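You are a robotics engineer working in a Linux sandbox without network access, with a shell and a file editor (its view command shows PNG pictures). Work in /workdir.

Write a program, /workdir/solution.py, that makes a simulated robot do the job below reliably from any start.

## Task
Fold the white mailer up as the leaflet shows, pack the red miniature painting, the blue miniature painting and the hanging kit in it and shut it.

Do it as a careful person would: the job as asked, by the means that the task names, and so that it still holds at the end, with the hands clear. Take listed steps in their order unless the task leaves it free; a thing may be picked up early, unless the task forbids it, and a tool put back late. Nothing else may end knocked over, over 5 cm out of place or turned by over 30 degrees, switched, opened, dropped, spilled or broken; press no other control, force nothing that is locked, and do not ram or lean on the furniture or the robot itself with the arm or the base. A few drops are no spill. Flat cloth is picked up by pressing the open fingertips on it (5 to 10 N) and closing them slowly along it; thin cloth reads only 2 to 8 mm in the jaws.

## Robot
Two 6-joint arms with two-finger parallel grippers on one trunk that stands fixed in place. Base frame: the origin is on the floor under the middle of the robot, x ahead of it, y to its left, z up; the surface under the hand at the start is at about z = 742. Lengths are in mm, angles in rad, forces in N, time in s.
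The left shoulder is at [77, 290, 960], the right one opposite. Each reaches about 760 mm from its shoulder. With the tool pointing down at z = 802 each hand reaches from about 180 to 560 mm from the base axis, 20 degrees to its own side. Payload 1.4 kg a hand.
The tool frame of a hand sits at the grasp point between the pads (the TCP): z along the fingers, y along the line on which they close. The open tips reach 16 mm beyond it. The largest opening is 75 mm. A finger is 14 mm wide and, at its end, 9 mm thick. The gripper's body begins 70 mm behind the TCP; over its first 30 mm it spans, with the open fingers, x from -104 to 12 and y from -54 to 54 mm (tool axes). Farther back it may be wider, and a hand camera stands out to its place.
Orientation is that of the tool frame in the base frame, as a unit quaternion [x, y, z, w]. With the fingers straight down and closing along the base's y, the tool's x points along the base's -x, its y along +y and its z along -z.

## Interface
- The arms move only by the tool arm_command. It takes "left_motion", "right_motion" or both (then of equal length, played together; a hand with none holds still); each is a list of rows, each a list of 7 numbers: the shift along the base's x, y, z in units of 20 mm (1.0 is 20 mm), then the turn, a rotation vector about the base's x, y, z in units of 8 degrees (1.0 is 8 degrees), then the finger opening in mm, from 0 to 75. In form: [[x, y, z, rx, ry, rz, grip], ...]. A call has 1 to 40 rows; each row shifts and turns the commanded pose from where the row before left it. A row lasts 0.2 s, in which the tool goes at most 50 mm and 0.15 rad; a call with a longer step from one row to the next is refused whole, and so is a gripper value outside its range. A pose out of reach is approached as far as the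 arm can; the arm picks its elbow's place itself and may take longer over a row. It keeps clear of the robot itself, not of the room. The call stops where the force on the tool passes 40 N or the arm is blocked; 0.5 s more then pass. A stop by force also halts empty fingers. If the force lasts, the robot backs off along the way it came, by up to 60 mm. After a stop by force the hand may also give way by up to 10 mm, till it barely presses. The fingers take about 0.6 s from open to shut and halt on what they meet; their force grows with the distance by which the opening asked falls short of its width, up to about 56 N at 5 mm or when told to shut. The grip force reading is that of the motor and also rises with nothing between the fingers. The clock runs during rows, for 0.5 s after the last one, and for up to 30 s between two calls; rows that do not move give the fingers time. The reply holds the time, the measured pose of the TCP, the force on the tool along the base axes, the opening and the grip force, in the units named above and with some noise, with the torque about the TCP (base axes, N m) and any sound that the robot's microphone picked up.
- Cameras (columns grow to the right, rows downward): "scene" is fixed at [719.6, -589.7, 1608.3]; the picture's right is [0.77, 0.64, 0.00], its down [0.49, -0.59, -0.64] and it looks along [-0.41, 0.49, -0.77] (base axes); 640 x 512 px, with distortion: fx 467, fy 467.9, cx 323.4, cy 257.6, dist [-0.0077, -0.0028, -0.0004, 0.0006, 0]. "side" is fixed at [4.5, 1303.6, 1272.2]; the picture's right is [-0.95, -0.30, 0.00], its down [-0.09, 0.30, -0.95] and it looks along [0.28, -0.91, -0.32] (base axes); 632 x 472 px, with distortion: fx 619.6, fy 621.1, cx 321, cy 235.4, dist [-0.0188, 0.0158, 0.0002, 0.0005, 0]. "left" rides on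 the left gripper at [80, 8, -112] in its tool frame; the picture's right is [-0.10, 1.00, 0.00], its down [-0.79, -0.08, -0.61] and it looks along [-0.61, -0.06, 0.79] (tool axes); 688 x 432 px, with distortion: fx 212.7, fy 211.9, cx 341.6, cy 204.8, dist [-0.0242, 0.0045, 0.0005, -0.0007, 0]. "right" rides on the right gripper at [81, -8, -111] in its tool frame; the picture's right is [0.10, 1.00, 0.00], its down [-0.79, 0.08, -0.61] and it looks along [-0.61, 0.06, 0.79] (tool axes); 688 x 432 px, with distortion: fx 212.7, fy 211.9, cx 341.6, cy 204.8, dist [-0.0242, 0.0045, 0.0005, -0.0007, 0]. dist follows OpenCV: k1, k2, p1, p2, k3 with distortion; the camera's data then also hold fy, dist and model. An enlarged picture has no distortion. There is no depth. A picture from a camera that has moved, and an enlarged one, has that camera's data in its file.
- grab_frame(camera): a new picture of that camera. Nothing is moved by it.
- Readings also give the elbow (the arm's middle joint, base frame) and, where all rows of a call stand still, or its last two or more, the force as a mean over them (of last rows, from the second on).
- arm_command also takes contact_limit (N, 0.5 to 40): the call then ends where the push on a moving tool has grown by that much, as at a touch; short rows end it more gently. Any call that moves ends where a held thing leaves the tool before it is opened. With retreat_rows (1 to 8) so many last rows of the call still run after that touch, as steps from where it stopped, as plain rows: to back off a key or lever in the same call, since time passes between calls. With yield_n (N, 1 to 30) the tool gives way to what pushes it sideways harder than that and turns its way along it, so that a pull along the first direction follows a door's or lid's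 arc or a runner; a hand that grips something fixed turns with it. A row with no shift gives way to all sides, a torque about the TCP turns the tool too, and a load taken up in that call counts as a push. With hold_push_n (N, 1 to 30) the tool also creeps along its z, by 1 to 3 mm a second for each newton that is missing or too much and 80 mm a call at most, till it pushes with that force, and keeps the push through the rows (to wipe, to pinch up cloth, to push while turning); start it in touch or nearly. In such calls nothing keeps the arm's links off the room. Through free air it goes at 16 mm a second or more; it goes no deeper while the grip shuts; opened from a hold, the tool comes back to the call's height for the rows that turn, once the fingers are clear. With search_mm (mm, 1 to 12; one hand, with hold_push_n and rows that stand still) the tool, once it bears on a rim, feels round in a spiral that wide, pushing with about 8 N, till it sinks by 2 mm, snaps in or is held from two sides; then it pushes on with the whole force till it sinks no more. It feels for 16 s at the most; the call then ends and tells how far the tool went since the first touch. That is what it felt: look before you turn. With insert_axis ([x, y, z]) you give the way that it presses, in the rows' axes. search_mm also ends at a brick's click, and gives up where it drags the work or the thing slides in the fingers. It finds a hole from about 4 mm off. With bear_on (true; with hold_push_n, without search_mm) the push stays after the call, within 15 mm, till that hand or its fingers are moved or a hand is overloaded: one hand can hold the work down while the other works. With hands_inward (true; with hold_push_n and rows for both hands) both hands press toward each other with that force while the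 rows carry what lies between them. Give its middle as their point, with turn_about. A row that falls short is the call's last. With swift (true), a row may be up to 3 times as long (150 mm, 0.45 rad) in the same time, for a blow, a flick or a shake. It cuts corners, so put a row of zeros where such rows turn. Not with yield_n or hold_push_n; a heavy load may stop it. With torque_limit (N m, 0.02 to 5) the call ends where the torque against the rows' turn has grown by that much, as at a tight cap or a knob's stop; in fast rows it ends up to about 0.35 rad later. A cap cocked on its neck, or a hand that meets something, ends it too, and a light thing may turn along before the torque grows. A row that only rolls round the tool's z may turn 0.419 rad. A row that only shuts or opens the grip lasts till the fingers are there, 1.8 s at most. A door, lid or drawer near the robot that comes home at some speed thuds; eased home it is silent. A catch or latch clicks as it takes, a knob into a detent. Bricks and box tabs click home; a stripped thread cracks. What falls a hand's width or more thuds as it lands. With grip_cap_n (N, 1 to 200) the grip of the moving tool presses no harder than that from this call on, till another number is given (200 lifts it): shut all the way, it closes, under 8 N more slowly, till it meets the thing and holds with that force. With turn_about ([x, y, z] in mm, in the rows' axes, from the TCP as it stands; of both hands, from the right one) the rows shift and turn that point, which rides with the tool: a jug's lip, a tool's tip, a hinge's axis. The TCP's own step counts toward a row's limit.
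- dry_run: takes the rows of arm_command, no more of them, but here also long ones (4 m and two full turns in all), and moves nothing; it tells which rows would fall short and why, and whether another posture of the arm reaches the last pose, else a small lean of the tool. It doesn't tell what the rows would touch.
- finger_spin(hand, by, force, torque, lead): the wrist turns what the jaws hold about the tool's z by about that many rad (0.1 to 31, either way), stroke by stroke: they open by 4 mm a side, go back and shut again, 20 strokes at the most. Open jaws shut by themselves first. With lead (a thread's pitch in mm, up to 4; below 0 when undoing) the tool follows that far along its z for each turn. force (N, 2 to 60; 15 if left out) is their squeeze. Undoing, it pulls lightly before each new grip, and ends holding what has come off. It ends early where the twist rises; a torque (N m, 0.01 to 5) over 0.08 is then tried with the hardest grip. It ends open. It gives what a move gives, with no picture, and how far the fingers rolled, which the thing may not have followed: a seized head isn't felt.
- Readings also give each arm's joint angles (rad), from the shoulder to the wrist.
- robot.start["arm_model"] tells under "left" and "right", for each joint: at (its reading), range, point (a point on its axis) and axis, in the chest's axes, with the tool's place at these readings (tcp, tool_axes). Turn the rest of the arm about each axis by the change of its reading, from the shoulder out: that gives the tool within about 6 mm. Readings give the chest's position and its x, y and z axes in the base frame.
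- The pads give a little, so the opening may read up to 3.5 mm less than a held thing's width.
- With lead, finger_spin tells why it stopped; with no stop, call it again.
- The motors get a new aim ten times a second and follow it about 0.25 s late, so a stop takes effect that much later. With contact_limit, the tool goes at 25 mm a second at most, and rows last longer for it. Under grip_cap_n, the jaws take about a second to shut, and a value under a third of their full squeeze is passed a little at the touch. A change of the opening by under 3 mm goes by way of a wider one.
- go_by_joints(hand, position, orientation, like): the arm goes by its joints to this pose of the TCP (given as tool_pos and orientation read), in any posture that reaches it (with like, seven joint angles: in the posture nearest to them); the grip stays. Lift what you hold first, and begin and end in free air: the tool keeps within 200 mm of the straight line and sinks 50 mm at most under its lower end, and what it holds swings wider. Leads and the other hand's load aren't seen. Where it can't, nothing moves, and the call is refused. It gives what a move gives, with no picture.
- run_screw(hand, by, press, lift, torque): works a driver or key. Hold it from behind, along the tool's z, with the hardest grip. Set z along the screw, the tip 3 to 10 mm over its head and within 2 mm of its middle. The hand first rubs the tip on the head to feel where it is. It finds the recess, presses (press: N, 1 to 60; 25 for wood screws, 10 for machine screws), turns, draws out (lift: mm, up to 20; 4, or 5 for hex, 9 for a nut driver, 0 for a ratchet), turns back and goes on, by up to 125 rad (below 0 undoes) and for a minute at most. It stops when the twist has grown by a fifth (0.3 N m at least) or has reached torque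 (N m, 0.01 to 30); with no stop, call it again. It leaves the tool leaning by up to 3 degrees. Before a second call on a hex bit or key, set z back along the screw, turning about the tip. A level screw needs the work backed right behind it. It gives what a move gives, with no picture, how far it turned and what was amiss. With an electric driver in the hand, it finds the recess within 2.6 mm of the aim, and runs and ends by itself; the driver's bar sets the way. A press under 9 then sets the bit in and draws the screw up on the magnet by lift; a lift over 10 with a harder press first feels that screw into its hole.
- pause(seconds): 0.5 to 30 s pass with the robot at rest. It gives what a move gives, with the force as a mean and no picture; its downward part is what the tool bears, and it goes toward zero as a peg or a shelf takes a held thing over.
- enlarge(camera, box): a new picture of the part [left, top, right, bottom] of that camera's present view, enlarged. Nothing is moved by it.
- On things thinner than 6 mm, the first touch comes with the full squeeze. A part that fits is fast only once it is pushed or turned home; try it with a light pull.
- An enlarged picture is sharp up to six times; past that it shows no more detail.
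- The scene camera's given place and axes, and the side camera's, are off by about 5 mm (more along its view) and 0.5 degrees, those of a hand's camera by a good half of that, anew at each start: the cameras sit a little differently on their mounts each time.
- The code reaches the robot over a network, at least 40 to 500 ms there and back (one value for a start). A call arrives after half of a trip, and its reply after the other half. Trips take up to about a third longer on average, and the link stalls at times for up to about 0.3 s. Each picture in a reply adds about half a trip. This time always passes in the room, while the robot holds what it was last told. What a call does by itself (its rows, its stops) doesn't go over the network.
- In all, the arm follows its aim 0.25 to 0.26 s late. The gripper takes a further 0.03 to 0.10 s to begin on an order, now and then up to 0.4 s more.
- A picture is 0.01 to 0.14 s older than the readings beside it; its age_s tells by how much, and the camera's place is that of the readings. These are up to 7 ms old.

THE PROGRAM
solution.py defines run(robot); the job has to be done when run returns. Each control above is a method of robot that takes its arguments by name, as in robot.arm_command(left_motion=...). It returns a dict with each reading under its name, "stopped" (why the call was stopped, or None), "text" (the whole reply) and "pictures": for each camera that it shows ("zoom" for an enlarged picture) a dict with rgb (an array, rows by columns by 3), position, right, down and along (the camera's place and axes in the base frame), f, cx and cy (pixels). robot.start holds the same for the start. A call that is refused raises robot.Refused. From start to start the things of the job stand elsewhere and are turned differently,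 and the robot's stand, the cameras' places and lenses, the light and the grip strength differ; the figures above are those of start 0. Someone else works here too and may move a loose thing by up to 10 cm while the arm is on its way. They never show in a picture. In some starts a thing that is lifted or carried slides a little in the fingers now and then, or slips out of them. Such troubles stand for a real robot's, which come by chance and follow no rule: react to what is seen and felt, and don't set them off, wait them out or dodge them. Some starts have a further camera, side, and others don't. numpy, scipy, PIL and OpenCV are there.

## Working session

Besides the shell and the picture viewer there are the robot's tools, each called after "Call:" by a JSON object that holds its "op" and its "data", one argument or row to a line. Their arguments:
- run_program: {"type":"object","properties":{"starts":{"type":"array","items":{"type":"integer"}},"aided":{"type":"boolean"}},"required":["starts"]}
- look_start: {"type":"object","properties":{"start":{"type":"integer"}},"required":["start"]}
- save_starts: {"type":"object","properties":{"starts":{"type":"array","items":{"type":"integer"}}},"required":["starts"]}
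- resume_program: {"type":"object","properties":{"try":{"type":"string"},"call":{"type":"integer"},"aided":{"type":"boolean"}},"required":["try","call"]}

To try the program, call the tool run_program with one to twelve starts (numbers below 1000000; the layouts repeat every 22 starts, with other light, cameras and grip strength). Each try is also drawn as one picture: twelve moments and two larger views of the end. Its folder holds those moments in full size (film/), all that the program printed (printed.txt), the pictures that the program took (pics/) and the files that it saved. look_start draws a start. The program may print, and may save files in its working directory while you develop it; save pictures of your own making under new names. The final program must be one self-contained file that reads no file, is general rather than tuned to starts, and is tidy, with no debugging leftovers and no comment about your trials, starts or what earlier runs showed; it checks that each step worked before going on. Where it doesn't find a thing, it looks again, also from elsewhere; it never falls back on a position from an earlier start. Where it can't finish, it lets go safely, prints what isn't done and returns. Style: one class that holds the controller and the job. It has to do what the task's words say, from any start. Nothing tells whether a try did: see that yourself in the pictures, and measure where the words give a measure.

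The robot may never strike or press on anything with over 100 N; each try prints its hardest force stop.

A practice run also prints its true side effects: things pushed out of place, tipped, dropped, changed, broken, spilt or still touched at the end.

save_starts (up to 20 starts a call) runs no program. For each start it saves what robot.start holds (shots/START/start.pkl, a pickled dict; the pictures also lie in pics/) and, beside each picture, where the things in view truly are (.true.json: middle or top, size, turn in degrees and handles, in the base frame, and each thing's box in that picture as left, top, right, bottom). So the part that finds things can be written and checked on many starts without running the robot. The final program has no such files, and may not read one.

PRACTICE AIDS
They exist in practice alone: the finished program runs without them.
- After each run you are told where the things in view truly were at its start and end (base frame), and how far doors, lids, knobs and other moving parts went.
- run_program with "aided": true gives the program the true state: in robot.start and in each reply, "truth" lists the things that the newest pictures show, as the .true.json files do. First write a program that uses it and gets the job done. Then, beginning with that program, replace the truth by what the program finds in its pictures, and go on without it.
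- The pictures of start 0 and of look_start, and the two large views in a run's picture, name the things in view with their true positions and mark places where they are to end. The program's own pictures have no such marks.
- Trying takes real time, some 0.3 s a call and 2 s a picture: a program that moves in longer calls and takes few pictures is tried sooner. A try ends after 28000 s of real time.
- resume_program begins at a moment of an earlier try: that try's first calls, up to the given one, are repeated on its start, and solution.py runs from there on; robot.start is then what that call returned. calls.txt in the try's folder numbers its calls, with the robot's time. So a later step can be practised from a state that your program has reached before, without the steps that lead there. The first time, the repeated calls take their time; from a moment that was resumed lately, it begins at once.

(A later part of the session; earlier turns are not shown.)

Call:
{"op": "run_program", "data": {
  "starts": [22,23,24,26,28,32,34,40],
  "aided": true
}}

```text
start 22: the program ran to its end; ended at 632 s after 338 calls; force stops 6, the hardest at 45 N; side effects: none; picture: runs/084_start22/film.png
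truly, at the start (base frame, mm): white mailer middle [410.0, -20.0, 743.0], turned -155.0 degrees; red miniature painting middle [297.0, 303.0, 750.0], turned -125.0 degrees; white mailer inside top [412.0, -24.0, 745.0], turned -155.0 degrees; blue miniature painting middle [364.0, 187.0, 750.0], turned -174.0 degrees; hanging kit middle [272.0, -393.0, 750.0], turned -174.0 degrees; white mailer right back ear middle [344.0, -152.0, 743.0], turned to 0.0 degrees (shut 90.0, open 0.0); white mailer right lid wing middle [388.0, -233.0, 743.0], turned to 0.0 degrees (shut 90.0, open 0.0); white mailer back wall middle [449.0, -105.0, 743.0], turned to -0.0 degrees (shut 90.0, open 0.0); white mailer right outer wall middle [292.0, -75.0, 743.0], turned to -0.0 degrees (shut 90.0, open 0.0); white mailer lid middle [487.0, -188.0, 743.0], turned to -0.0 degrees (shut 90.0, open 0.0); white mailer front wall middle [371.0, 64.0, 743.0], turned to 0.0 degrees (shut 90.0, open 0.0); white mailer right wall top middle [256.0, -91.0, 743.0], turned to 0.0 degrees (shut 90.0, open 0.0); white mailer right inner wall middle [220.0, -108.0, 743.0], turned to 0.0 degrees (shut 90.0, open 0.0); white mailer left front ear middle [477.0, 111.0, 743.0], turned to -0.0 degrees (shut 90.0, open 0.0); white mailer tuck flap middle [524.0, -268.0, 743.0], turned to -0.0 degrees (shut 90.0, open 0.0); white mailer right front ear middle [267.0, 15.0, 743.0], turned to -0.0 degrees (shut 90.0, open 0.0)
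truly, at the end (base frame, mm): white mailer middle [413.0, -4.0, 743.0], turned -88.0 degrees; red miniature painting middle [324.0, 406.0, 750.0], turned 162.0 degrees; white mailer inside top [417.0, -4.0, 745.0], turned -88.0 degrees; blue miniature painting middle [470.0, 410.0, 750.0], turned 162.0 degrees; hanging kit middle [339.0, -529.0, 750.0], turned 21.0 degrees; white mailer right lid wing middle [486.0, -111.0, 870.0], turned to 1.2 degrees (shut 90.0, open 0.0); white mailer left inner wall middle [405.0, 205.0, 745.0], turned to 0.4 degrees (shut 90.0, open 0.0); white mailer left lid wing middle [477.0, 107.0, 870.0], turned to 0.2 degrees (shut 90.0, open 0.0); white mailer right wall top middle [420.0, -167.0, 749.0], turned to 154.3 degrees (shut 90.0, open 0.0); white mailer left front ear middle [340.0, 106.0, 778.0], turned to -24.3 degrees (shut 90.0, open 0.0); white mailer left wall top middle [406.0, 165.0, 744.0], turned to 0.9 degrees (shut 90.0, open 0.0); white mailer right front ear middle [381.0, -86.0, 780.0], turned to 112.9 degrees (shut 90.0, open 0.0); white mailer right outer wall middle [418.0, -134.0, 746.0], turned to 3.5 degrees (shut 90.0, open 0.0); white mailer right inner wall middle [418.0, -128.0, 749.0], turned to 24.1 degrees (shut 90.0, open 0.0); white mailer left outer wall middle [408.0, 126.0, 744.0], turned to 0.4 degrees (shut 90.0, open 0.0); white mailer right back ear middle [453.0, -83.0, 781.0], turned to 112.2 degrees (shut 90.0, open 0.0)
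truly, parts that move: white mailer right back ear turns from 90 (shut) to 0 (open) degrees: 0 at the start, -40.1 to 167.8 on the way, 112.2 at the end; white mailer right lid wing turns from 90 (shut) to 0 (open) degrees: 0 at the start, 0 to 4.6 on the way, 1.2 at the end; white mailer back wall turns from 90 (shut) to 0 (open) degrees: -0 at the start, -0.1 to 151.1 on the way, 84.2 at the end; white mailer right outer wall turns from 90 (shut) to 0 (open) degrees: -0 at the start, -0.1 to 90.4 on the way, 3.5 at the end; white mailer lid turns from 90 (shut) to 0 (open) degrees: -0 at the start, -4.8 to 1.6 on the way, 0.6 at the end; white mailer front wall turns from 90 (shut) to 0 (open) degrees: 0 at the start, 0 to 153.9 on the way, 87 at the end; white mailer right wall top turns from 90 (shut) to 0 (open) degrees: 0 at the start, 0 to 154.4 on the way, 154.3 at the end; white mailer right inner wall turns from 90 (shut) to 0 (open) degrees: 0 at the start, 0 to 25.9 on the way, 24.1 at the end

start 23: the program ran to its end; ended at 240 s after 231 calls; force stops 0; side effects: none; picture: runs/084_start23/film.png
truly, at the start (base frame, mm): white mailer middle [373.0, 16.0, 743.0], turned -101.0 degrees; red miniature painting middle [353.0, 446.0, 750.0], turned 94.0 degrees; white mailer inside top [377.0, 15.0, 745.0], turned -101.0 degrees; blue miniature painting middle [550.0, 308.0, 750.0], turned -60.0 degrees; hanging kit middle [497.0, -234.0, 750.0], turned -132.0 degrees; white mailer right inner wall middle [334.0, -190.0, 743.0], turned to 0.0 degrees (shut 90.0, open 0.0); white mailer right wall top middle [342.0, -151.0, 743.0], turned to 0.0 degrees (shut 90.0, open 0.0); white mailer right outer wall middle [349.0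, -112.0, 743.0], turned to -0.0 degrees (shut 90.0, open 0.0); white mailer right front ear middle [262.0, -81.0, 743.0], turned to -0.0 degrees (shut 90.0, open 0.0); white mailer right back ear middle [442.0, -114.0, 743.0], turned to 0.0 degrees (shut 90.0, open 0.0); white mailer right lid wing middle [534.0, -125.0, 743.0], turned to 0.0 degrees (shut 90.0, open 0.0); white mailer left inner wall middle [411.0, 221.0, 743.0], turned to 0.0 degrees (shut 90.0, open 0.0)
truly, at the end (base frame, mm): white mailer middle [373.0, 16.0, 743.0], turned -101.0 degrees; red miniature painting middle [353.0, 446.0, 750.0], turned 94.0 degrees; white mailer inside top [377.0, 15.0, 745.0], turned -101.0 degrees; blue miniature painting middle [324.0, 573.0, 750.0], turned -21.0 degrees; hanging kit middle [316.0, -535.0, 750.0], turned -161.0 degrees; white mailer left inner wall middle [411.0, 221.0, 743.0], turned to 0.0 degrees (shut 90.0, open 0.0); white mailer right inner wall middle [334.0, -190.0, 743.0], turned to 0.0 degrees (shut 90.0, open 0.0); white mailer left wall top middle [404.0, 183.0, 743.0], turned to 0.0 degrees (shut 90.0, open 0.0); white mailer right wall top middle [342.0, -151.0, 743.0], turned to 0.0 degrees (shut 90.0, open 0.0); white mailer left front ear middle [304.0, 146.0, 743.0], turned to -0.0 degrees (shut 90.0, open 0.0); white mailer left outer wall middle [397.0, 144.0, 743.0], turned to -0.0 degrees (shut 90.0, open 0.0); white mailer right outer wall middle [349.0, -112.0, 743.0], turned to -0.0 degrees (shut 90.0, open 0.0); white mailer right back ear middle [442.0, -114.0, 743.0], turned to 0.0 degrees (shut 90.0, open 0.0); white mailer right front ear middle [262.0, -81.0, 743.0], turned to -0.0 degrees (shut 90.0, open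 0.0); white mailer left back ear middle [484.0, 112.0, 743.0], turned to 0.0 degrees (shut 90.0, open 0.0); white mailer front wall middle [282.0, 33.0, 743.0], turned to 0.0 degrees (shut 90.0, open 0.0)
truly, parts that move: white mailer right inner wall turns from 90 (shut) to 0 (open) degrees: 0 at the start, 0 to 0 on the way, 0 at the end; white mailer right wall top turns from 90 (shut) to 0 (open) degrees: 0 at the start, 0 to 0 on the way, 0 at the end; white mailer right outer wall turns from 90 (shut) to 0 (open) degrees: -0 at the start, -0 to -0 on the way, -0 at the end; white mailer right front ear turns from 90 (shut) to 0 (open) degrees: -0 at the start, -0 to -0 on the way, -0 at the end; white mailer right back ear turns from 90 (shut) to 0 (open) degrees: 0 at the start, 0 to 0 on the way, 0 at the end; white mailer right lid wing turns from 90 (shut) to 0 (open) degrees: 0 at the start, 0 to 0 on the way, 0 at the end; white mailer left inner wall turns from 90 (shut) to 0 (open) degrees: 0 at the start, 0 to 0 on the way, 0 at the end; white mailer left wall top turns from 90 (shut) to 0 (open) degrees: 0 at the start, 0 to 0 on the way, 0 at the end

start 24: the program ran to its end; ended at 668 s after 300 calls; force stops 3, the hardest at 40 N; side effects: none; picture: runs/084_start24/film.png
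truly, at the start (base frame, mm): white mailer middle [421.0, -37.0, 743.0], turned -51.0 degrees; red miniature painting middle [351.0, 448.0, 750.0], turned 153.0 degrees; white mailer inside top [424.0, -35.0, 745.0], turned -51.0 degrees; blue miniature painting middle [391.0, 265.0, 750.0], turned -55.0 degrees; hanging kit middle [412.0, -292.0, 750.0], turned -116.0 degrees; white mailer left front ear middle [277.0, -4.0, 743.0], turned to -0.0 degrees (shut 90.0, open 0.0); white mailer front wall middle [349.0, -95.0, 743.0], turned to 0.0 degrees (shut 90.0, open 0.0); white mailer left outer wall middle [340.0, 65.0, 743.0], turned to -0.0 degrees (shut 90.0, open 0.0); white mailer left wall top middle [315.0, 96.0, 743.0], turned to 0.0 degrees (shut 90.0, open 0.0); white mailer left inner wall middle [290.0, 126.0, 743.0], turned to 0.0 degrees (shut 90.0, open 0.0); white mailer right front ear middle [421.0, -184.0, 743.0], turned to -0.0 degrees (shut 90.0, open 0.0); white mailer left back ear middle [421.0, 110.0, 743.0], turned to 0.0 degrees (shut 90.0, open 0.0); white mailer back wall middle [494.0, 21.0, 743.0], turned to -0.0 degrees (shut 90.0, open 0.0); white mailer right outer wall middle [502.0, -139.0, 743.0], turned to -0.0 degrees (shut 90.0, open 0.0); white mailer right wall top middle [527.0, -170.0, 743.0], turned to 0.0 degrees (shut 90.0, open 0.0); white mailer left lid wing middle [496.0, 163.0, 743.0], turned to 0.0 degrees (shut 90.0, open 0.0)
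truly, at the end (base frame, mm): white mailer middle [401.0, 7.0, 743.0], turned -89.0 degrees; red miniature painting middle [351.0, 448.0, 750.0], turned 153.0 degrees; white mailer inside top [405.0, 7.0, 745.0], turned -89.0 degrees; blue miniature painting middle [465.0, 528.0, 750.0], turned -19.0 degrees; hanging kit middle [330.0, -530.0, 750.0], turned -159.0 degrees; white mailer right inner wall middle [403.0, -117.0, 838.0], turned to 6.5 degrees (shut 90.0, open 0.0); white mailer right wall top middle [403.0, -133.0, 803.0], turned to 58.2 degrees (shut 90.0, open 0.0); white mailer right lid wing middle [469.0, -102.0, 871.0], turned to 1.3 degrees (shut 90.0, open 0.0); white mailer left inner wall middle [398.0, 216.0, 745.0], turned to 0.3 degrees (shut 90.0, open 0.0); white mailer left lid wing middle [467.0, 117.0, 870.0], turned to 0.1 degrees (shut 90.0, open 0.0); white mailer left front ear middle [329.0, 116.0, 779.0], turned to -34.7 degrees (shut 90.0, open 0.0); white mailer left wall top middle [398.0, 176.0, 744.0], turned to 0.8 degrees (shut 90.0, open 0.0); white mailer right outer wall middle [403.0, -110.0, 772.0], turned to 49.8 degrees (shut 90.0, open 0.0); white mailer right front ear middle [371.0, -81.0, 779.0], turned to 95.8 degrees (shut 90.0, open 0.0); white mailer left outer wall middle [399.0, 137.0, 744.0], turned to 0.1 degrees (shut 90.0, open 0.0); white mailer right back ear middle [437.0, -81.0, 781.0], turned to 95.0 degrees (shut 90.0, open 0.0)
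truly, parts that move: white mailer left front ear turns from 90 (shut) to 0 (open) degrees: -0 at the start, -63.9 to -0 on the way, -34.7 at the end; white mailer front wall turns from 90 (shut) to 0 (open) degrees: 0 at the start, 0 to 158.2 on the way, 90.2 at the end; white mailer left outer wall turns from 90 (shut) to 0 (open) degrees: -0 at the start, -0 to 8.8 on the way, 0.1 at the end; white mailer left wall top turns from 90 (shut) to 0 (open) degrees: 0 at the start, 0 to 1.2 on the way, 0.8 at the end; white mailer left inner wall turns from 90 (shut) to 0 (open) degrees: 0 at the start, 0 to 0.3 on the way, 0.3 at the end; white mailer right front ear turns from 90 (shut) to 0 (open) degrees: -0 at the start, -63.9 to 172 on the way, 95.8 at the end; white mailer left back ear turns from 90 (shut) to 0 (open) degrees: 0 at the start, -40.9 to 0.1 on the way, -20 at the end; white mailer back wall turns from 90 (shut) to 0 (open) degrees: -0 at the start, -0 to 151.3 on the way, 85.6 at the end

start 26: the program ran to its end; ended at 195 s after 125 calls; force stops 0; side effects: miniature blue does not stay where it was left; picture: runs/084_start26/film.png
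truly, at the start (base frame, mm): white mailer middle [469.0, -7.0, 744.0], turned -89.0 degrees; red miniature painting middle [316.0, 238.0, 750.0], turned -133.0 degrees; white mailer inside top [473.0, -7.0, 745.0], turned -89.0 degrees; blue miniature painting middle [259.0, 93.0, 750.0], turned 147.0 degrees; hanging kit middle [468.0, -373.0, 750.0], turned 128.0 degrees; white mailer right front ear middle [379.0, -124.0, 744.0], turned to 0.2 degrees (shut 90.0, open 0.0); white mailer left front ear middle [376.0, 106.0, 744.0], turned to 0.4 degrees (shut 90.0, open 0.0); white mailer left inner wall middle [466.0, 202.0, 744.0], turned to 0.4 degrees (shut 90.0, open 0.0); white mailer left wall top middle [466.0, 163.0, 743.0], turned to 0.4 degrees (shut 90.0, open 0.0); white mailer left outer wall middle [467.0, 123.0, 743.0], turned to -0.0 degrees (shut 90.0, open 0.0); white mailer right wall top middle [472.0, -177.0, 744.0], turned to 0.0 degrees (shut 90.0, open 0.0); white mailer right inner wall middle [472.0, -216.0, 744.0], turned to 0.1 degrees (shut 90.0, open 0.0); white mailer right outer wall middle [471.0, -137.0, 744.0], turned to -0.0 degrees (shut 90.0, open 0.0); white mailer front wall middle [376.0, -9.0, 744.0], turned to 0.1 degrees (shut 90.0, open 0.0); white mailer left back ear middle [559.0, 109.0, 744.0], turned to 0.2 degrees (shut 90.0, open 0.0); white mailer right back ear middle [563.0, -121.0, 744.0], turned to 0.1 degrees (shut 90.0, open 0.0)
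truly, at the end (base frame, mm): white mailer middle [520.0, 2.0, 744.0], turned -32.0 degrees; red miniature painting middle [277.0, 338.0, 750.0], turned 131.0 degrees; white mailer inside top [522.0, 5.0, 746.0], turned -32.0 degrees; blue miniature painting middle [193.0, 416.0, 750.0], turned 118.0 degrees; hanging kit middle [301.0, -547.0, 750.0], turned -162.0 degrees; leaflet middle [435.0, 372.0, 875.0], turned -40.0 degrees; white mailer left inner wall middle [342.0, 112.0, 744.0], turned to 0.3 degrees (shut 90.0, open 0.0); white mailer left back ear middle [470.0, 140.0, 744.0], turned to 0.5 degrees (shut 90.0, open 0.0); white mailer left lid wing middle [523.0, 216.0, 747.0], turned to 0.1 degrees (shut 90.0, open 0.0); white mailer left wall top middle [375.0, 91.0, 744.0], turned to 0.4 degrees (shut 90.0, open 0.0); white mailer left outer wall middle [409.0, 70.0, 744.0], turned to 0.3 degrees (shut 90.0, open 0.0); white mailer front wall middle [471.0, -77.0, 744.0], turned to 0.2 degrees (shut 90.0, open 0.0); white mailer left front ear middle [373.0, -15.0, 744.0], turned to 0.6 degrees (shut 90.0, open 0.0); white mailer lid middle [616.0, 159.0, 747.0], turned to 1.0 degrees (shut 90.0, open 0.0); white mailer back wall middle [568.0, 81.0, 745.0], turned to 0.9 degrees (shut 90.0, open 0.0); white mailer right front ear middle [569.0, -136.0, 745.0], turned to -0.6 degrees (shut 90.0, open 0.0)
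truly, parts that move: white mailer right front ear turns from 90 (shut) to 0 (open) degrees: 0.2 at the start, -0.7 to 0.5 on the way, -0.6 at the end; white mailer left front ear turns from 90 (shut) to 0 (open) degrees: 0.4 at the start, 0.3 to 1.2 on the way, 0.6 at the end; white mailer left inner wall turns from 90 (shut) to 0 (open) degrees: 0.4 at the start, 0.1 to 0.5 on the way, 0.3 at the end; white mailer left wall top turns from 90 (shut) to 0 (open) degrees: 0.4 at the start, 0 to 0.5 on the way, 0.4 at the end; white mailer left outer wall turns from 90 (shut) to 0 (open) degrees: -0 at the start, -0.1 to 1 on the way, 0.3 at the end; white mailer right wall top turns from 90 (shut) to 0 (open) degrees: 0 at the start, -0.4 to 0.1 on the way, -0.2 at the end; white mailer right inner wall turns from 90 (shut) to 0 (open) degrees: 0.1 at the start, -0.4 to 0.1 on the way, -0.2 at the end; white mailer right outer wall turns from 90 (shut) to 0 (open) degrees: -0 at the start, -0.8 to 0.3 on the way, -0.3 at the end

start 28: the program ran to its end; ended at 647 s after 348 calls; force stops 5, the hardest at 49 N; side effects: none; picture: runs/084_start28/film.png
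truly, at the start (base frame, mm): white mailer middle [425.0, -86.0, 743.0], turned -87.0 degrees; red miniature painting middle [455.0, 335.0, 750.0], turned 65.0 degrees; white mailer inside top [429.0, -86.0, 745.0], turned -87.0 degrees; blue miniature painting middle [335.0, 282.0, 750.0], turned -1.0 degrees; hanging kit middle [248.0, -191.0, 750.0], turned 111.0 degrees; white mailer left inner wall middle [413.0, 123.0, 743.0], turned to 0.0 degrees (shut 90.0, open 0.0); white mailer left front ear middle [327.0, 24.0, 743.0], turned to -0.0 degrees (shut 90.0, open 0.0); white mailer left wall top middle [415.0, 84.0, 743.0], turned to 0.0 degrees (shut 90.0, open 0.0); white mailer left outer wall middle [417.0, 44.0, 743.0], turned to -0.0 degrees (shut 90.0, open 0.0); white mailer front wall middle [332.0, -91.0, 743.0], turned to 0.0 degrees (shut 90.0, open 0.0); white mailer left back ear middle [510.0, 34.0, 743.0], turned to 0.0 degrees (shut 90.0, open 0.0); white mailer right front ear middle [340.0, -206.0, 743.0], turned to -0.0 degrees (shut 90.0, open 0.0); white mailer right outer wall middle [432.0, -216.0, 743.0], turned to -0.0 degrees (shut 90.0, open 0.0); white mailer back wall middle [518.0, -81.0, 743.0], turned to -0.0 degrees (shut 90.0, open 0.0); white mailer right wall top middle [434.0, -256.0, 743.0], turned to 0.0 degrees (shut 90.0, open 0.0); white mailer left lid wing middle [602.0, 33.0, 743.0], turned to 0.0 degrees (shut 90.0, open 0.0)
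truly, at the end (base frame, mm): white mailer middle [414.0, -15.0, 743.0], turned -88.0 degrees; red miniature painting middle [320.0, 401.0, 750.0], turned 160.0 degrees; white mailer inside top [418.0, -15.0, 745.0], turned -88.0 degrees; blue miniature painting middle [469.0, 402.0, 750.0], turned -19.0 degrees; hanging kit middle [332.0, -533.0, 750.0], turned -160.0 degrees; white mailer right inner wall middle [419.0, -156.0, 802.0], turned to 12.2 degrees (shut 90.0, open 0.0); white mailer right wall top middle [420.0, -177.0, 769.0], turned to 92.6 degrees (shut 90.0, open 0.0); white mailer left inner wall middle [407.0, 194.0, 745.0], turned to 0.6 degrees (shut 90.0, open 0.0); white mailer right lid wing middle [499.0, -122.0, 869.0], turned to 1.2 degrees (shut 90.0, open 0.0); white mailer right front ear middle [382.0, -106.0, 781.0], turned to 89.9 degrees (shut 90.0, open 0.0); white mailer right outer wall middle [419.0, -143.0, 755.0], turned to 17.7 degrees (shut 90.0, open 0.0); white mailer left lid wing middle [492.0, 97.0, 868.0], turned to 0.2 degrees (shut 90.0, open 0.0); white mailer left wall top middle [408.0, 154.0, 744.0], turned to 0.9 degrees (shut 90.0, open 0.0); white mailer left front ear middle [342.0, 96.0, 778.0], turned to -17.7 degrees (shut 90.0, open 0.0); white mailer right back ear middle [456.0, -101.0, 783.0], turned to 96.8 degrees (shut 90.0, open 0.0); white mailer left outer wall middle [409.0, 115.0, 744.0], turned to 0.1 degrees (shut 90.0, open 0.0)
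truly, parts that move: white mailer left inner wall turns from 90 (shut) to 0 (open) degrees: 0 at the start, -0.1 to 0.6 on the way, 0.6 at the end; white mailer left front ear turns from 90 (shut) to 0 (open) degrees: -0 at the start, -36.5 to -0 on the way, -17.7 at the end; white mailer left wall top turns from 90 (shut) to 0 (open) degrees: 0 at the start, -1.4 to 1.2 on the way, 0.9 at the end; white mailer left outer wall turns from 90 (shut) to 0 (open) degrees: -0 at the start, -0.1 to 7.6 on the way, 0.1 at the end; white mailer front wall turns from 90 (shut) to 0 (open) degrees: 0 at the start, 0 to 150.5 on the way, 84 at the end; white mailer left back ear turns from 90 (shut) to 0 (open) degrees: 0 at the start, -43.1 to 0.2 on the way, -21.8 at the end; white mailer right front ear turns from 90 (shut) to 0 (open) degrees: -0 at the start, -36.5 to 172 on the way, 89.9 at the end; white mailer right outer wall turns from 90 (shut) to 0 (open) degrees: -0 at the start, -0.1 to 90.4 on the way, 17.7 at the end

start 32: the program ran to its end; ended at 421 s after 196 calls; force stops 0; side effects: none; picture: runs/084_start32/film.png
truly, at the start (base frame, mm): white mailer middle [415.0, 164.0, 743.0], turned -131.0 degrees; red miniature painting middle [348.0, 385.0, 750.0], turned -162.0 degrees; white mailer inside top [418.0, 161.0, 745.0], turned -131.0 degrees; blue miniature painting middle [232.0, 307.0, 750.0], turned -86.0 degrees; hanging kit middle [310.0, -131.0, 750.0], turned -118.0 degrees; white mailer right inner wall middle [280.0, 5.0, 743.0], turned to 0.0 degrees (shut 90.0, open 0.0); white mailer right wall top middle [305.0, 35.0, 743.0], turned to 0.0 degrees (shut 90.0, open 0.0); white mailer right outer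 wall middle [331.0, 65.0, 743.0], turned to -0.0 degrees (shut 90.0, open 0.0); white mailer right front ear middle [271.0, 136.0, 743.0], turned to -0.0 degrees (shut 90.0, open 0.0); white mailer right back ear middle [410.0, 17.0, 743.0], turned to 0.0 degrees (shut 90.0, open 0.0); white mailer front wall middle [345.0, 224.0, 743.0], turned to 0.0 degrees (shut 90.0, open 0.0); white mailer right lid wing middle [484.0, -39.0, 743.0], turned to 0.0 degrees (shut 90.0, open 0.0); white mailer left front ear middle [421.0, 311.0, 743.0], turned to -0.0 degrees (shut 90.0, open 0.0); white mailer back wall middle [486.0, 103.0, 743.0], turned to -0.0 degrees (shut 90.0, open 0.0); white mailer lid middle [556.0, 44.0, 743.0], turned to -0.0 degrees (shut 90.0, open 0.0); white mailer left outer wall middle [500.0, 263.0, 743.0], turned to -0.0 degrees (shut 90.0, open 0.0)
truly, at the end (base frame, mm): white mailer middle [391.0, -155.0, 744.0], turned 1.0 degrees; red miniature painting middle [348.0, 385.0, 750.0], turned -162.0 degrees; white mailer inside top [391.0, -151.0, 745.0], turned 1.0 degrees; blue miniature painting middle [446.0, 469.0, 750.0], turned -18.0 degrees; hanging kit middle [321.0, -525.0, 750.0], turned -159.0 degrees; white mailer left front ear middle [277.0, -219.0, 779.0], turned to -0.2 degrees (shut 90.0, open 0.0); white mailer front wall middle [393.0, -217.0, 780.0], turned to 80.6 degrees (shut 90.0, open 0.0); white mailer tuck flap middle [390.0, -54.0, 893.0], turned to -44.1 degrees (shut 90.0, open 0.0); white mailer left outer wall middle [261.0, -157.0, 746.0], turned to 2.4 degrees (shut 90.0, open 0.0); white mailer right front ear middle [508.0, -215.0, 778.0], turned to -0.6 degrees (shut 90.0, open 0.0); white mailer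 left wall top middle [222.0, -158.0, 748.0], turned to 1.8 degrees (shut 90.0, open 0.0); white mailer lid middle [390.0, -47.0, 812.0], turned to 97.7 degrees (shut 90.0, open 0.0); white mailer left inner wall middle [183.0, -159.0, 744.0], turned to -10.9 degrees (shut 90.0, open 0.0); white mailer left lid wing middle [287.0, -32.0, 818.0], turned to -42.7 degrees (shut 90.0, open 0.0); white mailer left back ear middle [275.0, -67.0, 753.0], turned to 1.1 degrees (shut 90.0, open 0.0); white mailer back wall middle [390.0, -63.0, 752.0], turned to 13.5 degrees (shut 90.0, open 0.0)
truly, parts that move: white mailer right inner wall turns from 90 (shut) to 0 (open) degrees: 0 at the start, 0 to 0 on the way, -0 at the end; white mailer right wall top turns from 90 (shut) to 0 (open) degrees: 0 at the start, 0 to 0 on the way, -0 at the end; white mailer right outer wall turns from 90 (shut) to 0 (open) degrees: -0 at the start, -0.1 to 2.5 on the way, 0.2 at the end; white mailer right front ear turns from 90 (shut) to 0 (open) degrees: -0 at the start, -1.8 to -0 on the way, -0.6 at the end; white mailer right back ear turns from 90 (shut) to 0 (open) degrees: 0 at the start, 0 to 0.3 on the way, 0.3 at the end; white mailer front wall turns from 90 (shut) to 0 (open) degrees: 0 at the start, 0 to 135.8 on the way, 80.6 at the end; white mailer right lid wing turns from 90 (shut) to 0 (open) degrees: 0 at the start, -75.2 to 1.3 on the way, -42.6 at the end; white mailer left front ear turns from 90 (shut) to 0 (open) degrees: -0 at the start, -3.3 to 0.5 on the way, -0.2 at the end

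start 34: the program ran to its end; ended at 601 s after 317 calls; force stops 3, the hardest at 42 N; side effects: none; picture: runs/084_start34/film.png
truly, at the start (base frame, mm): white mailer middle [367.0, -36.0, 743.0], turned 54.0 degrees; red miniature painting middle [363.0, 253.0, 750.0], turned 96.0 degrees; white mailer inside top [364.0, -34.0, 745.0], turned 54.0 degrees; blue miniature painting middle [252.0, 287.0, 750.0], turned -49.0 degrees; hanging kit middle [329.0, -293.0, 750.0], turned -129.0 degrees; white mailer left back ear middle [226.0, -76.0, 743.0], turned to 0.0 degrees (shut 90.0, open 0.0); white mailer left outer wall middle [292.0, -142.0, 743.0], turned to -0.0 degrees (shut 90.0, open 0.0); white mailer right lid wing middle [281.0, 160.0, 743.0], turned to 0.0 degrees (shut 90.0, open 0.0); white mailer left wall top middle [268.0, -174.0, 743.0], turned to 0.0 degrees (shut 90.0, open 0.0); white mailer right back ear middle [360.0, 111.0, 743.0], turned to 0.0 degrees (shut 90.0, open 0.0); white mailer back wall middle [291.0, 18.0, 743.0], turned to -0.0 degrees (shut 90.0, open 0.0); white mailer left inner wall middle [246.0, -206.0, 743.0], turned to 0.0 degrees (shut 90.0, open 0.0); white mailer left lid wing middle [154.0, -18.0, 743.0], turned to 0.0 degrees (shut 90.0, open 0.0); white mailer lid middle [217.0, 71.0, 743.0], turned to -0.0 degrees (shut 90.0, open 0.0); white mailer left front ear middle [375.0, -183.0, 743.0], turned to -0.0 degrees (shut 90.0, open 0.0); white mailer tuck flap middle [146.0, 122.0, 743.0], turned to -0.0 degrees (shut 90.0, open 0.0)
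truly, at the end (base frame, mm): white mailer middle [415.0, -1.0, 743.0], turned -87.0 degrees; red miniature painting middle [318.0, 405.0, 750.0], turned 162.0 degrees; white mailer inside top [419.0, 0.0, 745.0], turned -87.0 degrees; blue miniature painting middle [316.0, 526.0, 750.0], turned -18.0 degrees; hanging kit middle [345.0, -529.0, 750.0], turned -159.0 degrees; white mailer right lid wing middle [490.0, -107.0, 870.0], turned to 1.2 degrees (shut 90.0, open 0.0); white mailer left inner wall middle [406.0, 208.0, 745.0], turned to 0.8 degrees (shut 90.0, open 0.0); white mailer left lid wing middle [480.0, 112.0, 870.0], turned to 0.1 degrees (shut 90.0, open 0.0); white mailer right wall top middle [422.0, -163.0, 750.0], turned to 154.4 degrees (shut 90.0, open 0.0); white mailer left front ear middle [343.0, 111.0, 778.0], turned to -16.4 degrees (shut 90.0, open 0.0); white mailer left wall top middle [408.0, 169.0, 744.0], turned to 0.9 degrees (shut 90.0, open 0.0); white mailer right front ear middle [382.0, -82.0, 780.0], turned to 113.0 degrees (shut 90.0, open 0.0); white mailer right outer wall middle [421.0, -130.0, 746.0], turned to 4.3 degrees (shut 90.0, open 0.0); white mailer right inner wall middle [421.0, -124.0, 750.0], turned to 23.4 degrees (shut 90.0, open 0.0); white mailer left outer wall middle [409.0, 129.0, 744.0], turned to 0.3 degrees (shut 90.0, open 0.0); white mailer right back ear middle [456.0, -79.0, 781.0], turned to 112.7 degrees (shut 90.0, open 0.0)
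truly, parts that move: white mailer left back ear turns from 90 (shut) to 0 (open) degrees: 0 at the start, -42.3 to 0.2 on the way, -20.9 at the end; white mailer left outer wall turns from 90 (shut) to 0 (open) degrees: -0 at the start, -0 to 7.7 on the way, 0.3 at the end; white mailer right lid wing turns from 90 (shut) to 0 (open) degrees: 0 at the start, 0 to 4.3 on the way, 1.2 at the end; white mailer left wall top turns from 90 (shut) to 0 (open) degrees: 0 at the start, 0 to 1.3 on the way, 0.9 at the end; white mailer right back ear turns from 90 (shut) to 0 (open) degrees: 0 at the start, -42.3 to 170.1 on the way, 112.7 at the end; white mailer back wall turns from 90 (shut) to 0 (open) degrees: -0 at the start, -0 to 151.6 on the way, 83.6 at the end; white mailer left inner wall turns from 90 (shut) to 0 (open) degrees: 0 at the start, 0 to 0.8 on the way, 0.8 at the end; white mailer left lid wing turns from 90 (shut) to 0 (open) degrees: 0 at the start, 0 to 0.2 on the way, 0.1 at the end

start 40: the program ran to its end; ended at 344 s after 184 calls; force stops 0; side effects: miniature red on the floor; miniature blue on the floor; picture: runs/084_start40/film.png
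truly, at the start (base frame, mm): white mailer middle [411.0, 9.0, 744.0], turned -86.0 degrees; red miniature painting middle [258.0, 377.0, 750.0], turned 145.0 degrees; white mailer inside top [415.0, 9.0, 745.0], turned -86.0 degrees; blue miniature painting middle [290.0, 258.0, 750.0], turned 162.0 degrees; hanging kit middle [423.0, -422.0, 750.0], turned -80.0 degrees; white mailer right front ear middle [329.0, -113.0, 744.0], turned to 0.3 degrees (shut 90.0, open 0.0); white mailer right outer wall middle [421.0, -121.0, 744.0], turned to 0.0 degrees (shut 90.0, open 0.0); white mailer front wall middle [319.0, 2.0, 744.0], turned to 0.1 degrees (shut 90.0, open 0.0); white mailer left front ear middle [311.0, 117.0, 744.0], turned to 0.4 degrees (shut 90.0, open 0.0); white mailer right wall top middle [424.0, -160.0, 744.0], turned to 0.0 degrees (shut 90.0, open 0.0); white mailer left wall top middle [399.0, 178.0, 744.0], turned to -0.0 degrees (shut 90.0, open 0.0); white mailer right inner wall middle [427.0, -200.0, 744.0], turned to 0.1 degrees (shut 90.0, open 0.0); white mailer left inner wall middle [396.0, 217.0, 744.0], turned to 0.0 degrees (shut 90.0, open 0.0); white mailer left outer wall middle [402.0, 139.0, 744.0], turned to 0.2 degrees (shut 90.0, open 0.0); white mailer right back ear middle [511.0, -99.0, 744.0], turned to 0.4 degrees (shut 90.0, open 0.0); white mailer left back ear middle [494.0, 131.0, 744.0], turned to 0.5 degrees (shut 90.0, open 0.0)
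truly, at the end (base frame, mm): white mailer middle [424.0, -180.0, 743.0], turned -3.0 degrees; red miniature painting middle [128.0, 362.0, 10.0], turned 127.0 degrees; white mailer inside top [424.0, -176.0, 745.0], turned -3.0 degrees; blue miniature painting middle [159.0, 269.0, 28.0], turned -11.0 degrees; hanging kit middle [307.0, -543.0, 750.0], turned 18.0 degrees; white mailer left front ear middle [305.0, -253.0, 770.0], turned to -1.2 degrees (shut 90.0, open 0.0); white mailer front wall middle [420.0, -259.0, 771.0], turned to 50.6 degrees (shut 90.0, open 0.0); white mailer left outer wall middle [294.0, -174.0, 743.0], turned to -0.0 degrees (shut 90.0, open 0.0); white mailer left wall top middle [254.0, -172.0, 744.0], turned to 0.3 degrees (shut 90.0, open 0.0); white mailer left lid wing middle [321.0, -48.0, 849.0], turned to 1.0 degrees (shut 90.0, open 0.0); white mailer left inner wall middle [215.0, -170.0, 744.0], turned to 0.4 degrees (shut 90.0, open 0.0); white mailer left back ear middle [312.0, -96.0, 771.0], turned to 1.1 degrees (shut 90.0, open 0.0); white mailer right front ear middle [535.0, -264.0, 771.0], turned to 0.2 degrees (shut 90.0, open 0.0); white mailer lid middle [430.0, -52.0, 849.0], turned to 13.7 degrees (shut 90.0, open 0.0); white mailer back wall middle [427.0, -100.0, 772.0], turned to 50.1 degrees (shut 90.0, open 0.0); white mailer tuck flap middle [431.0, -14.0, 927.0], turned to -0.3 degrees (shut 90.0, open 0.0)
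truly, parts that move: white mailer right front ear turns from 90 (shut) to 0 (open) degrees: 0.3 at the start, 0.2 to 0.3 on the way, 0.2 at the end; white mailer right outer wall turns from 90 (shut) to 0 (open) degrees: 0 at the start, -0.8 to 2.1 on the way, 0 at the end; white mailer front wall turns from 90 (shut) to 0 (open) degrees: 0.1 at the start, -0 to 113 on the way, 50.6 at the end; white mailer left front ear turns from 90 (shut) to 0 (open) degrees: 0.4 at the start, -1.2 to 1.2 on the way, -1.2 at the end; white mailer right wall top turns from 90 (shut) to 0 (open) degrees: 0 at the start, 0 to 0 on the way, 0 at the end; white mailer left wall top turns from 90 (shut) to 0 (open) degrees: -0 at the start, -0 to 5 on the way, 0.3 at the end; white mailer right inner wall turns from 90 (shut) to 0 (open) degrees: 0.1 at the start, 0.1 to 0.1 on the way, 0.1 at the end; white mailer left inner wall turns from 90 (shut) to 0 (open) degrees: 0 at the start, 0 to 4.1 on the way, 0.4 at the end
```

```bash
cd /workdir; for n in 22 24 28 34; do python3 dev/lg.py 084_start$n "right ears" right_end r ro,rt,ri | cut -c1-150; done
```

```text
##### 084_start22
#92 down ro=11 rt=6 ri=5   r:[220.3 -6.3 10.9] l54 p22 F[0.7 0.5 -1.3] w0.0
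#93 up ro=86 rt=5 ri=5   r:[127.8 -7.3 94.3] l23 p22 F[1.6 -3.3 -1. ] w54.8
#94 side 15 ro=90 rt=12 ri=10   r:[113.2 -9. 90.9] l24 p21 F[3.6 1.5 3.1] w54.8
#95 side 32 ro=90 rt=33 ri=12   r:[103. -11.1 84.6] l22 p21 F[1. 2.5 4.9] w54.9
#96 side 52 ro=80 rt=83 ri=9   r:[112.7 -14.7 71.7] l12 p20 F[1.9 0.5 4.3] w54.9
#97 side 78 ro=77 rt=94 ri=9   r:[115.7 -14.2 72.5] l4 p20 F[1. 2.1 9. ] w54.8
#98 side 100 ro=77 rt=94 ri=9   r:[116.9 -15.3 73. ] l-0 p20 F[1.1 -0.5 15.2] w55.1
#99 side 105 ro=77 rt=94 ri=9   r:[112.5 -13.1 76.4] l-5 p21 F[6.4 -3.3 12.4] w54.2
#100 side 118 ro=77 rt=94 ri=9   r:[113.4 -13.8 75.4] l-5 p21 F[1.8 0.2 20.9] w54.5
#101 side 137 ro=77 rt=94 ri=10   r:[113.7 -13.4 74.5] l-5 p21 F[2.1 -3.5 24.4] w51.7
#102 side 157 ro=77 rt=94 ri=9   r:[107.5 -11.7 73.3] l-3 p22 F[2.8 -5.2 25.8] w37.5
== right rolled call 294 t=548.4
#103 squeezed ro=78 rt=93 ri=11   r:[89.1 -10.9 68.5] l-6 p25 F[3.5 -8.8 31.5] w0.0
 !! 299 stopped in row 11 (right hand): the force on the tool passed its limit at 40 N (the readings are from after the stop); the commanded pose is n
#104 stroked ro=77 rt=90 ri=5 d[-1,2,0]   r:[89.6 -9.3 80. ] l-6 p26 F[0.1 -0.8 4.6] w0.0
 !! 301 stopped in row 10 (right hand): the force on the tool passed its limit at 42 N (the readings are from after the stop); the commanded pose is n
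 !! 302 stopped in row 11 (right hand): the force on the tool passed its limit at 42 N (the readings are from after the stop); the commanded pose is n
#105 squeezed ro=61 rt=101 ri=6 d[-1,2,0]   r:[107. -10.3 75.7] l-9 p25 F[1.2 -1.4 2. ] w0.0
 !! 305 stopped in row 23 (right hand): the force on the tool passed its limit at 40 N (the readings are from after the stop); the commanded pose is n
#106 stroked ro=57 rt=102 ri=5 d[-1,2,0]   r:[113.4 -9.8 75. ] l-12 p26 F[0.3 -0.8 3.3] w0.0
 !! 307 stopped in row 10 (right hand): the force on the tool passed its limit at 45 N (the readings are from after the stop); the commanded pose is n
 !! 308 stopped in row 11 (right hand): the force on the tool passed its limit at 40 N (the readings are from after the stop); the commanded pose is n
#107 squeezed ro=40 rt=94 ri=3 d[-2,2,0]   r:[137.7 -15.3 67.6] l-17 p24 F[1.1 -0.4 4.3] w0.0
#108 stroked ro=0 rt=154 ri=26 d[-2,2,0]   r:[127.7 -35.3 3.3] l-14 p18 F[4.8 -0.1 26. ] w0.0
#109 squeezed rt=154 ri=26 d[-9,6,1]   r:[115.5 -23.5 8.7] l-10 p20 F[7.6 -1.1 3.9] w0.0
#110 stroked rt=154 ri=26 d[-9,6,1]   r:[116.3 -32.9 -3.8] l-10 p17 F[6. 1.5 33.7] w0.0
 locked False
#111 seating rt=154 ri=25 ro=3 d[-9,0,2]   r:[69.8 -17.4 52.2] l5 p20 F[0.5 2.3 20.9] w0.0
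#112 seated ro=3 rt=154 ri=25 d[-8,0,1]   r:[69.9 -7.1 89.4] l5 p23 F[0.1 -0.2 -2.3] w0.0
#119 look ro=4 rt=154 ri=24 d[12,14,0]  
== right_end call 338 t=631.5
##### 084_start24
#80 down ro=12 rt=6 ri=6 tilt1  r:[216.1 -5. 16.4] l55 p22 F[1.9 1. -1.4] w0.1
#81 up ro=90 rt=5 ri=5 tilt1  r:[122.3 -7.1 97.3] l24 p21 F[2.9 -3.2 0.5] w54.9
#82 side 15 ro=90 rt=16 ri=12 tilt1  r:[110.7 -9.1 94. ] l24 p21 F[2.5 2.5 2.7] w54.8
#83 side 32 ro=90 rt=40 ri=13 tilt1  r:[101. -12.2 86.1] l22 p20 F[0.2 1.9 4.2] w54.9
#84 side 52 ro=84 rt=60 ri=12   r:[109.8 -12.7 80.3] l13 p21 F[3.8 0.4 8.1] w54.6
#85 side 78 ro=77 rt=69 ri=10   r:[117.8 -6.7 84.2] l4 p22 F[6.9 -3.9 11.4] w54.0
#86 side 100 ro=73 rt=75 ri=8   r:[124.8 1.8 83.3] l-2 p23 F[6.3 -1.7 14.6] w54.4
#87 side 105 ro=77 rt=77 ri=7 d[-6,4,3]   r:[109. 11.7 83.4] l-3 p25 F[12. -1.2 10.4] w54.0
#88 side 118 ro=75 rt=81 ri=7 d[-6,4,3]   r:[113.1 15.3 82.1] l-5 p26 F[6.3 -0.4 14.3] w54.1
 !! 253 stopped in row 2 (right hand): the force on the tool passed its limit at 40 N (the readings are from after the stop); the commanded pose is no
#89 side 137 ro=73 rt=89 ri=7 d[-7,7,3]   r:[113.8 32.6 83. ] l-6 p30 F[1.3 1.4 0.2] w51.8
#90 side 157 ro=78 rt=96 ri=5 d[-7,6,3]   r:[98.6 26.5 74. ] l-3 p30 F[2.1 0.7 18.9] w38.2
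== right rolled call 256 t=574.9
#91 squeezed ro=83 rt=96 ri=4 d[-7,6,3]   r:[74.9 29.2 73.9] l-4 p33 F[2.2 -2.6 19.8] w0.0
 !! 261 stopped in row 16 (right hand): the force on the tool passed its limit at 40 N (the readings are from after the stop); the commanded pose is n
#92 stroked ro=81 rt=93 ri=4 d[-7,8,3]   r:[77.6 35.1 79.5] l-5 p35 F[0.5 -0.9 2.9] w0.0
#93 squeezed ro=84 rt=93 ri=10 d[-8,8,3]   r:[72.9 34.5 72.6] l-4 p34 F[2.2 -3.9 22.9] w0.0
 !! 267 stopped in row 14 (right hand): the force on the tool passed its limit at 40 N (the readings are from after the stop); the commanded pose is n
#94 stroked ro=84 rt=92 ri=5 d[-8,11,3]   r:[75.1 41.1 78.9] l-5 p36 F[0.8 0.1 1.9] w0.0
#95 squeezed ro=84 rt=93 ri=10 d[-8,11,3]   r:[71.7 38.7 72.5] l-3 p35 F[2.8 -5.7 24.2] w0.6
 !! 273 stopped in row 14 (right hand): the arm was blocked; the commanded pose is now the measured one []
#96 stroked ro=84 rt=92 ri=6 d[-8,14,3]   r:[74. 45.2 78.7] l-4 p37 F[0.8 -0.2 2.9] w0.0
#97 squeezed ro=85 rt=93 ri=10 d[-8,14,3]   r:[70. 41.5 72.6] l-3 p36 F[1.1 -2.3 22.4] w0.0
 !! 279 stopped in row 16 (right hand): the arm was blocked; the commanded pose is now the measured one []
#98 stroked ro=85 rt=92 ri=5 d[-8,17,3]   r:[70.5 48.7 78.7] l-4 p38 F[0. -1. 2.3] w0.0
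 locked False
#99 seating ro=58 rt=93 ri=18 d[-1,2,1]   r:[87. -26.2 67. ] l1 p19 F[1.5 -2.3 35.9] w0.1
#100 seated ro=58 rt=91 ri=11 d[-1,2,1]   r:[87.3 -23.5 87.1] l1 p20 F[-0.8 0.8 -1.2] w0.1
#107 look ro=50 rt=58 ri=6 d[0,6,0]  
== right_end call 300 t=667.4
##### 084_start28
#96 down ro=12 rt=6 ri=6   r:[218.8 -5.6 15.3] l55 p22 F[0.9 1.5 -1.1] w0.0
#97 up ro=87 rt=6 ri=5   r:[124.7 -7.5 96.8] l24 p22 F[2.4 -4.5 -0.9] w54.8
#98 side 15 ro=90 rt=14 ri=11   r:[110.2 -10.7 92.5] l24 p21 F[2.8 1.1 2.1] w54.8
#99 side 32 ro=90 rt=34 ri=13 tilt1  r:[100.4 -13.8 85.7] l23 p21 F[4.8 -2.6 2.5] w55.0
#100 side 52 ro=81 rt=76 ri=10   r:[109.5 -16.4 75.1] l13 p20 F[-1.1 4.8 3.4] w55.0
#101 side 78 ro=77 rt=93 ri=10   r:[112.4 -17. 73. ] l4 p20 F[3.7 -1.4 6.8] w54.9
#102 side 100 ro=78 rt=94 ri=10   r:[113.4 -18.1 73.8] l0 p20 F[1.3 1.5 12.8] w54.8
#103 side 105 ro=78 rt=94 ri=10   r:[109.6 -16.3 76.6] l-3 p20 F[9.2 -4. 12.6] w54.3
#104 side 118 ro=78 rt=93 ri=10   r:[110.4 -16.6 76.3] l-4 p20 F[1.8 -0. 19.2] w54.6
#105 side 137 ro=78 rt=93 ri=11   r:[110.8 -16. 75.5] l-4 p20 F[1.7 -2.8 23.1] w51.5
#106 side 157 ro=78 rt=93 ri=10   r:[105. -14.9 74.3] l-3 p21 F[3.6 -6.8 24. ] w37.5
== right rolled call 304 t=564.6
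#107 squeezed ro=79 rt=92 ri=12   r:[86. -14.2 69.9] l-5 p24 F[2.7 -10.1 28. ] w0.3
 !! 309 stopped in row 9 (right hand): the force on the tool passed its limit at 40 N (the readings are from after the stop); the commanded pose is no
#108 stroked ro=78 rt=90 ri=6   r:[87.1 -12.9 80. ] l-5 p25 F[-0.8 -0.6 3. ] w0.3
 !! 311 stopped in row 10 (right hand): the force on the tool passed its limit at 42 N (the readings are from after the stop); the commanded pose is n
 !! 312 stopped in row 11 (right hand): the force on the tool passed its limit at 41 N (the readings are from after the stop); the commanded pose is n
#109 squeezed ro=60 rt=99 ri=6   r:[105.9 -15.4 77.2] l-9 p24 F[0.8 -2. 1.6] w0.1
 !! 315 stopped in row 22 (right hand): the force on the tool passed its limit at 41 N (the readings are from after the stop); the commanded pose is n
#110 stroked ro=58 rt=102 ri=5   r:[109.7 -15.6 75.8] l-11 p25 F[-0.1 0. 3.3] w0.1
 !! 317 stopped in row 10 (right hand): the force on the tool passed its limit at 49 N (the readings are from after the stop); the commanded pose is n
#111 squeezed ro=0 rt=156 ri=16 d[-7,1,2]   r:[117. -15.1 13.5] l-11 p22 F[3. 1.4 3.4] w0.2
#112 stroked rt=154 ri=26 d[-7,1,2]   r:[114.5 -18.4 5. ] l-9 p21 F[5.7 0.8 19. ] w0.2
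#113 squeezed rt=155 ri=18 ro=11 d[-7,1,1]   r:[81.6 -4.9 16.2] l-3 p24 F[0.2 1. -0.7] w0.1
#114 stroked ro=4 rt=154 ri=26 d[-6,0,1]   r:[82.9 -22.8 -1.7] l-2 p20 F[1.8 1.8 26.8] w0.1
 locked False
#115 seating ro=19 rt=93 ri=12 d[-6,-1,2]   r:[78.9 -21.3 58.7] l3 p20 F[0.3 1.8 23.1] w0.3
#116 seated ro=19 rt=93 ri=12 d[-6,-1,2]   r:[76.1 -9.9 95.5] l3 p24 F[-0.2 -0.5 -2.9] w0.3
#123 look ro=18 rt=93 ri=12 d[19,20,1]  
== right_end call 348 t=646.2
##### 084_start34
#84 down ri=5 rt=6 ro=11 d[-5,-2,1]   r:[221. -6.7 13. ] l55 p22 F[1.1 1.7 -1.9] w0.5
#85 up ri=4 rt=5 ro=85 d[-5,-2,1]   r:[127.3 -7.2 95.3] l24 p22 F[3.4 -4.6 -3. ] w54.7
#86 side 15 ri=7 rt=9 ro=90 d[-5,-2,1]   r:[113.3 -13.9 89.2] l24 p21 F[3.2 -2.4 1.7] w54.7
#87 side 32 ri=12 rt=27 ro=90 d[-5,-2,1]   r:[103.5 -14.6 85.2] l22 p20 F[2.3 1.7 5.3] w54.9
#88 side 52 ri=10 rt=77 ro=80 d[-5,-2,1]   r:[111.4 -16.8 73.9] l13 p20 F[-1.9 4.1 3.9] w55.0
#89 side 78 ri=8 rt=95 ro=76 d[-5,-2,1]   r:[114.8 -16.8 72.9] l4 p20 F[3.5 -1.5 8.9] w54.5
#90 side 100 ri=8 rt=95 ro=76 d[-5,-2,1]   r:[115.2 -17.9 73.3] l0 p19 F[1.7 -1.1 15.3] w54.5
#91 side 105 ri=8 rt=95 ro=76 d[-5,-2,1]   r:[111.5 -15.7 77. ] l-4 p20 F[3.2 2.8 13.7] w54.4
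#92 side 118 ri=8 rt=95 ro=76 d[-5,-2,1]   r:[112.7 -16.2 75.6] l-4 p20 F[3.7 -2.9 20.4] w54.6
#93 side 137 ri=8 rt=95 ro=76 d[-5,-2,1]   r:[113.4 -15.5 74.5] l-4 p20 F[0.4 -2.3 24.7] w51.3
#94 side 157 ri=8 rt=95 ro=76 d[-5,-2,1]   r:[107.7 -14.3 73.5] l-3 p21 F[2.5 -6.6 25.8] w37.8
== right rolled call 273 t=514.2
#95 squeezed ri=9 rt=94 ro=77 d[-5,-2,1]   r:[88.5 -13.4 69.4] l-5 p24 F[3. -10.3 30.7] w0.0
 !! 278 stopped in row 10 (right hand): the force on the tool passed its limit at 40 N (the readings are from after the stop); the commanded pose is n
#96 stroked ri=6 rt=96 ro=75 d[-5,-1,1]   r:[88.6 -11.7 77.6] l-5 p26 F[-2.3 1. 3.7] w0.0
 !! 280 stopped in row 10 (right hand): the force on the tool passed its limit at 41 N (the readings are from after the stop); the commanded pose is n
 !! 281 stopped in row 11 (right hand): the force on the tool passed its limit at 42 N (the readings are from after the stop); the commanded pose is n
#97 squeezed ri=5 rt=99 ro=52 d[-7,-1,1]   r:[113.3 -14.1 74.9] l-11 p24 F[1. -1.2 1.9] w0.0
#98 stroked ri=26 rt=154 ro=0 d[-7,-2,1]   r:[124.6 -53.7 -1.8] l-12 p13 F[3.2 -0.5 31. ] w0.0
#99 squeezed ri=24 rt=154 ro=1 d[-15,6,3]   r:[110.2 -25.9 11.2] l-9 p19 F[6.4 -2. 3.3] w0.0
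#100 stroked ri=26 rt=154 ro=0 d[-15,6,3]   r:[108.5 -29.8 4.1] l-9 p18 F[5.3 -1.1 22.6] w0.0
#101 squeezed ri=25 rt=154 ro=2 d[-19,8,3]   r:[104.8 -17.2 11.4] l-8 p21 F[5.5 -0.9 2.3] w0.0
#102 stroked ri=26 rt=154 ro=0 d[-19,8,3]   r:[106.3 -30.6 -3.1] l-8 p18 F[3.5 1.1 29.8] w0.0
 locked False
#103 seating ri=24 rt=154 ro=3 d[-13,2,2]   r:[137.3 -111.4 7. ] l-9 p0 F[0.4 -0.5 1.3] w0.3
#104 seated ri=24 rt=154 ro=3 d[-12,1,2]   r:[75.1 -10.1 92.3] l3 p23 F[4.1 -4.3 -2. ] w0.3
#111 look ri=23 rt=154 ro=4 d[10,14,1]  
== right_end call 317 t=601.1
```

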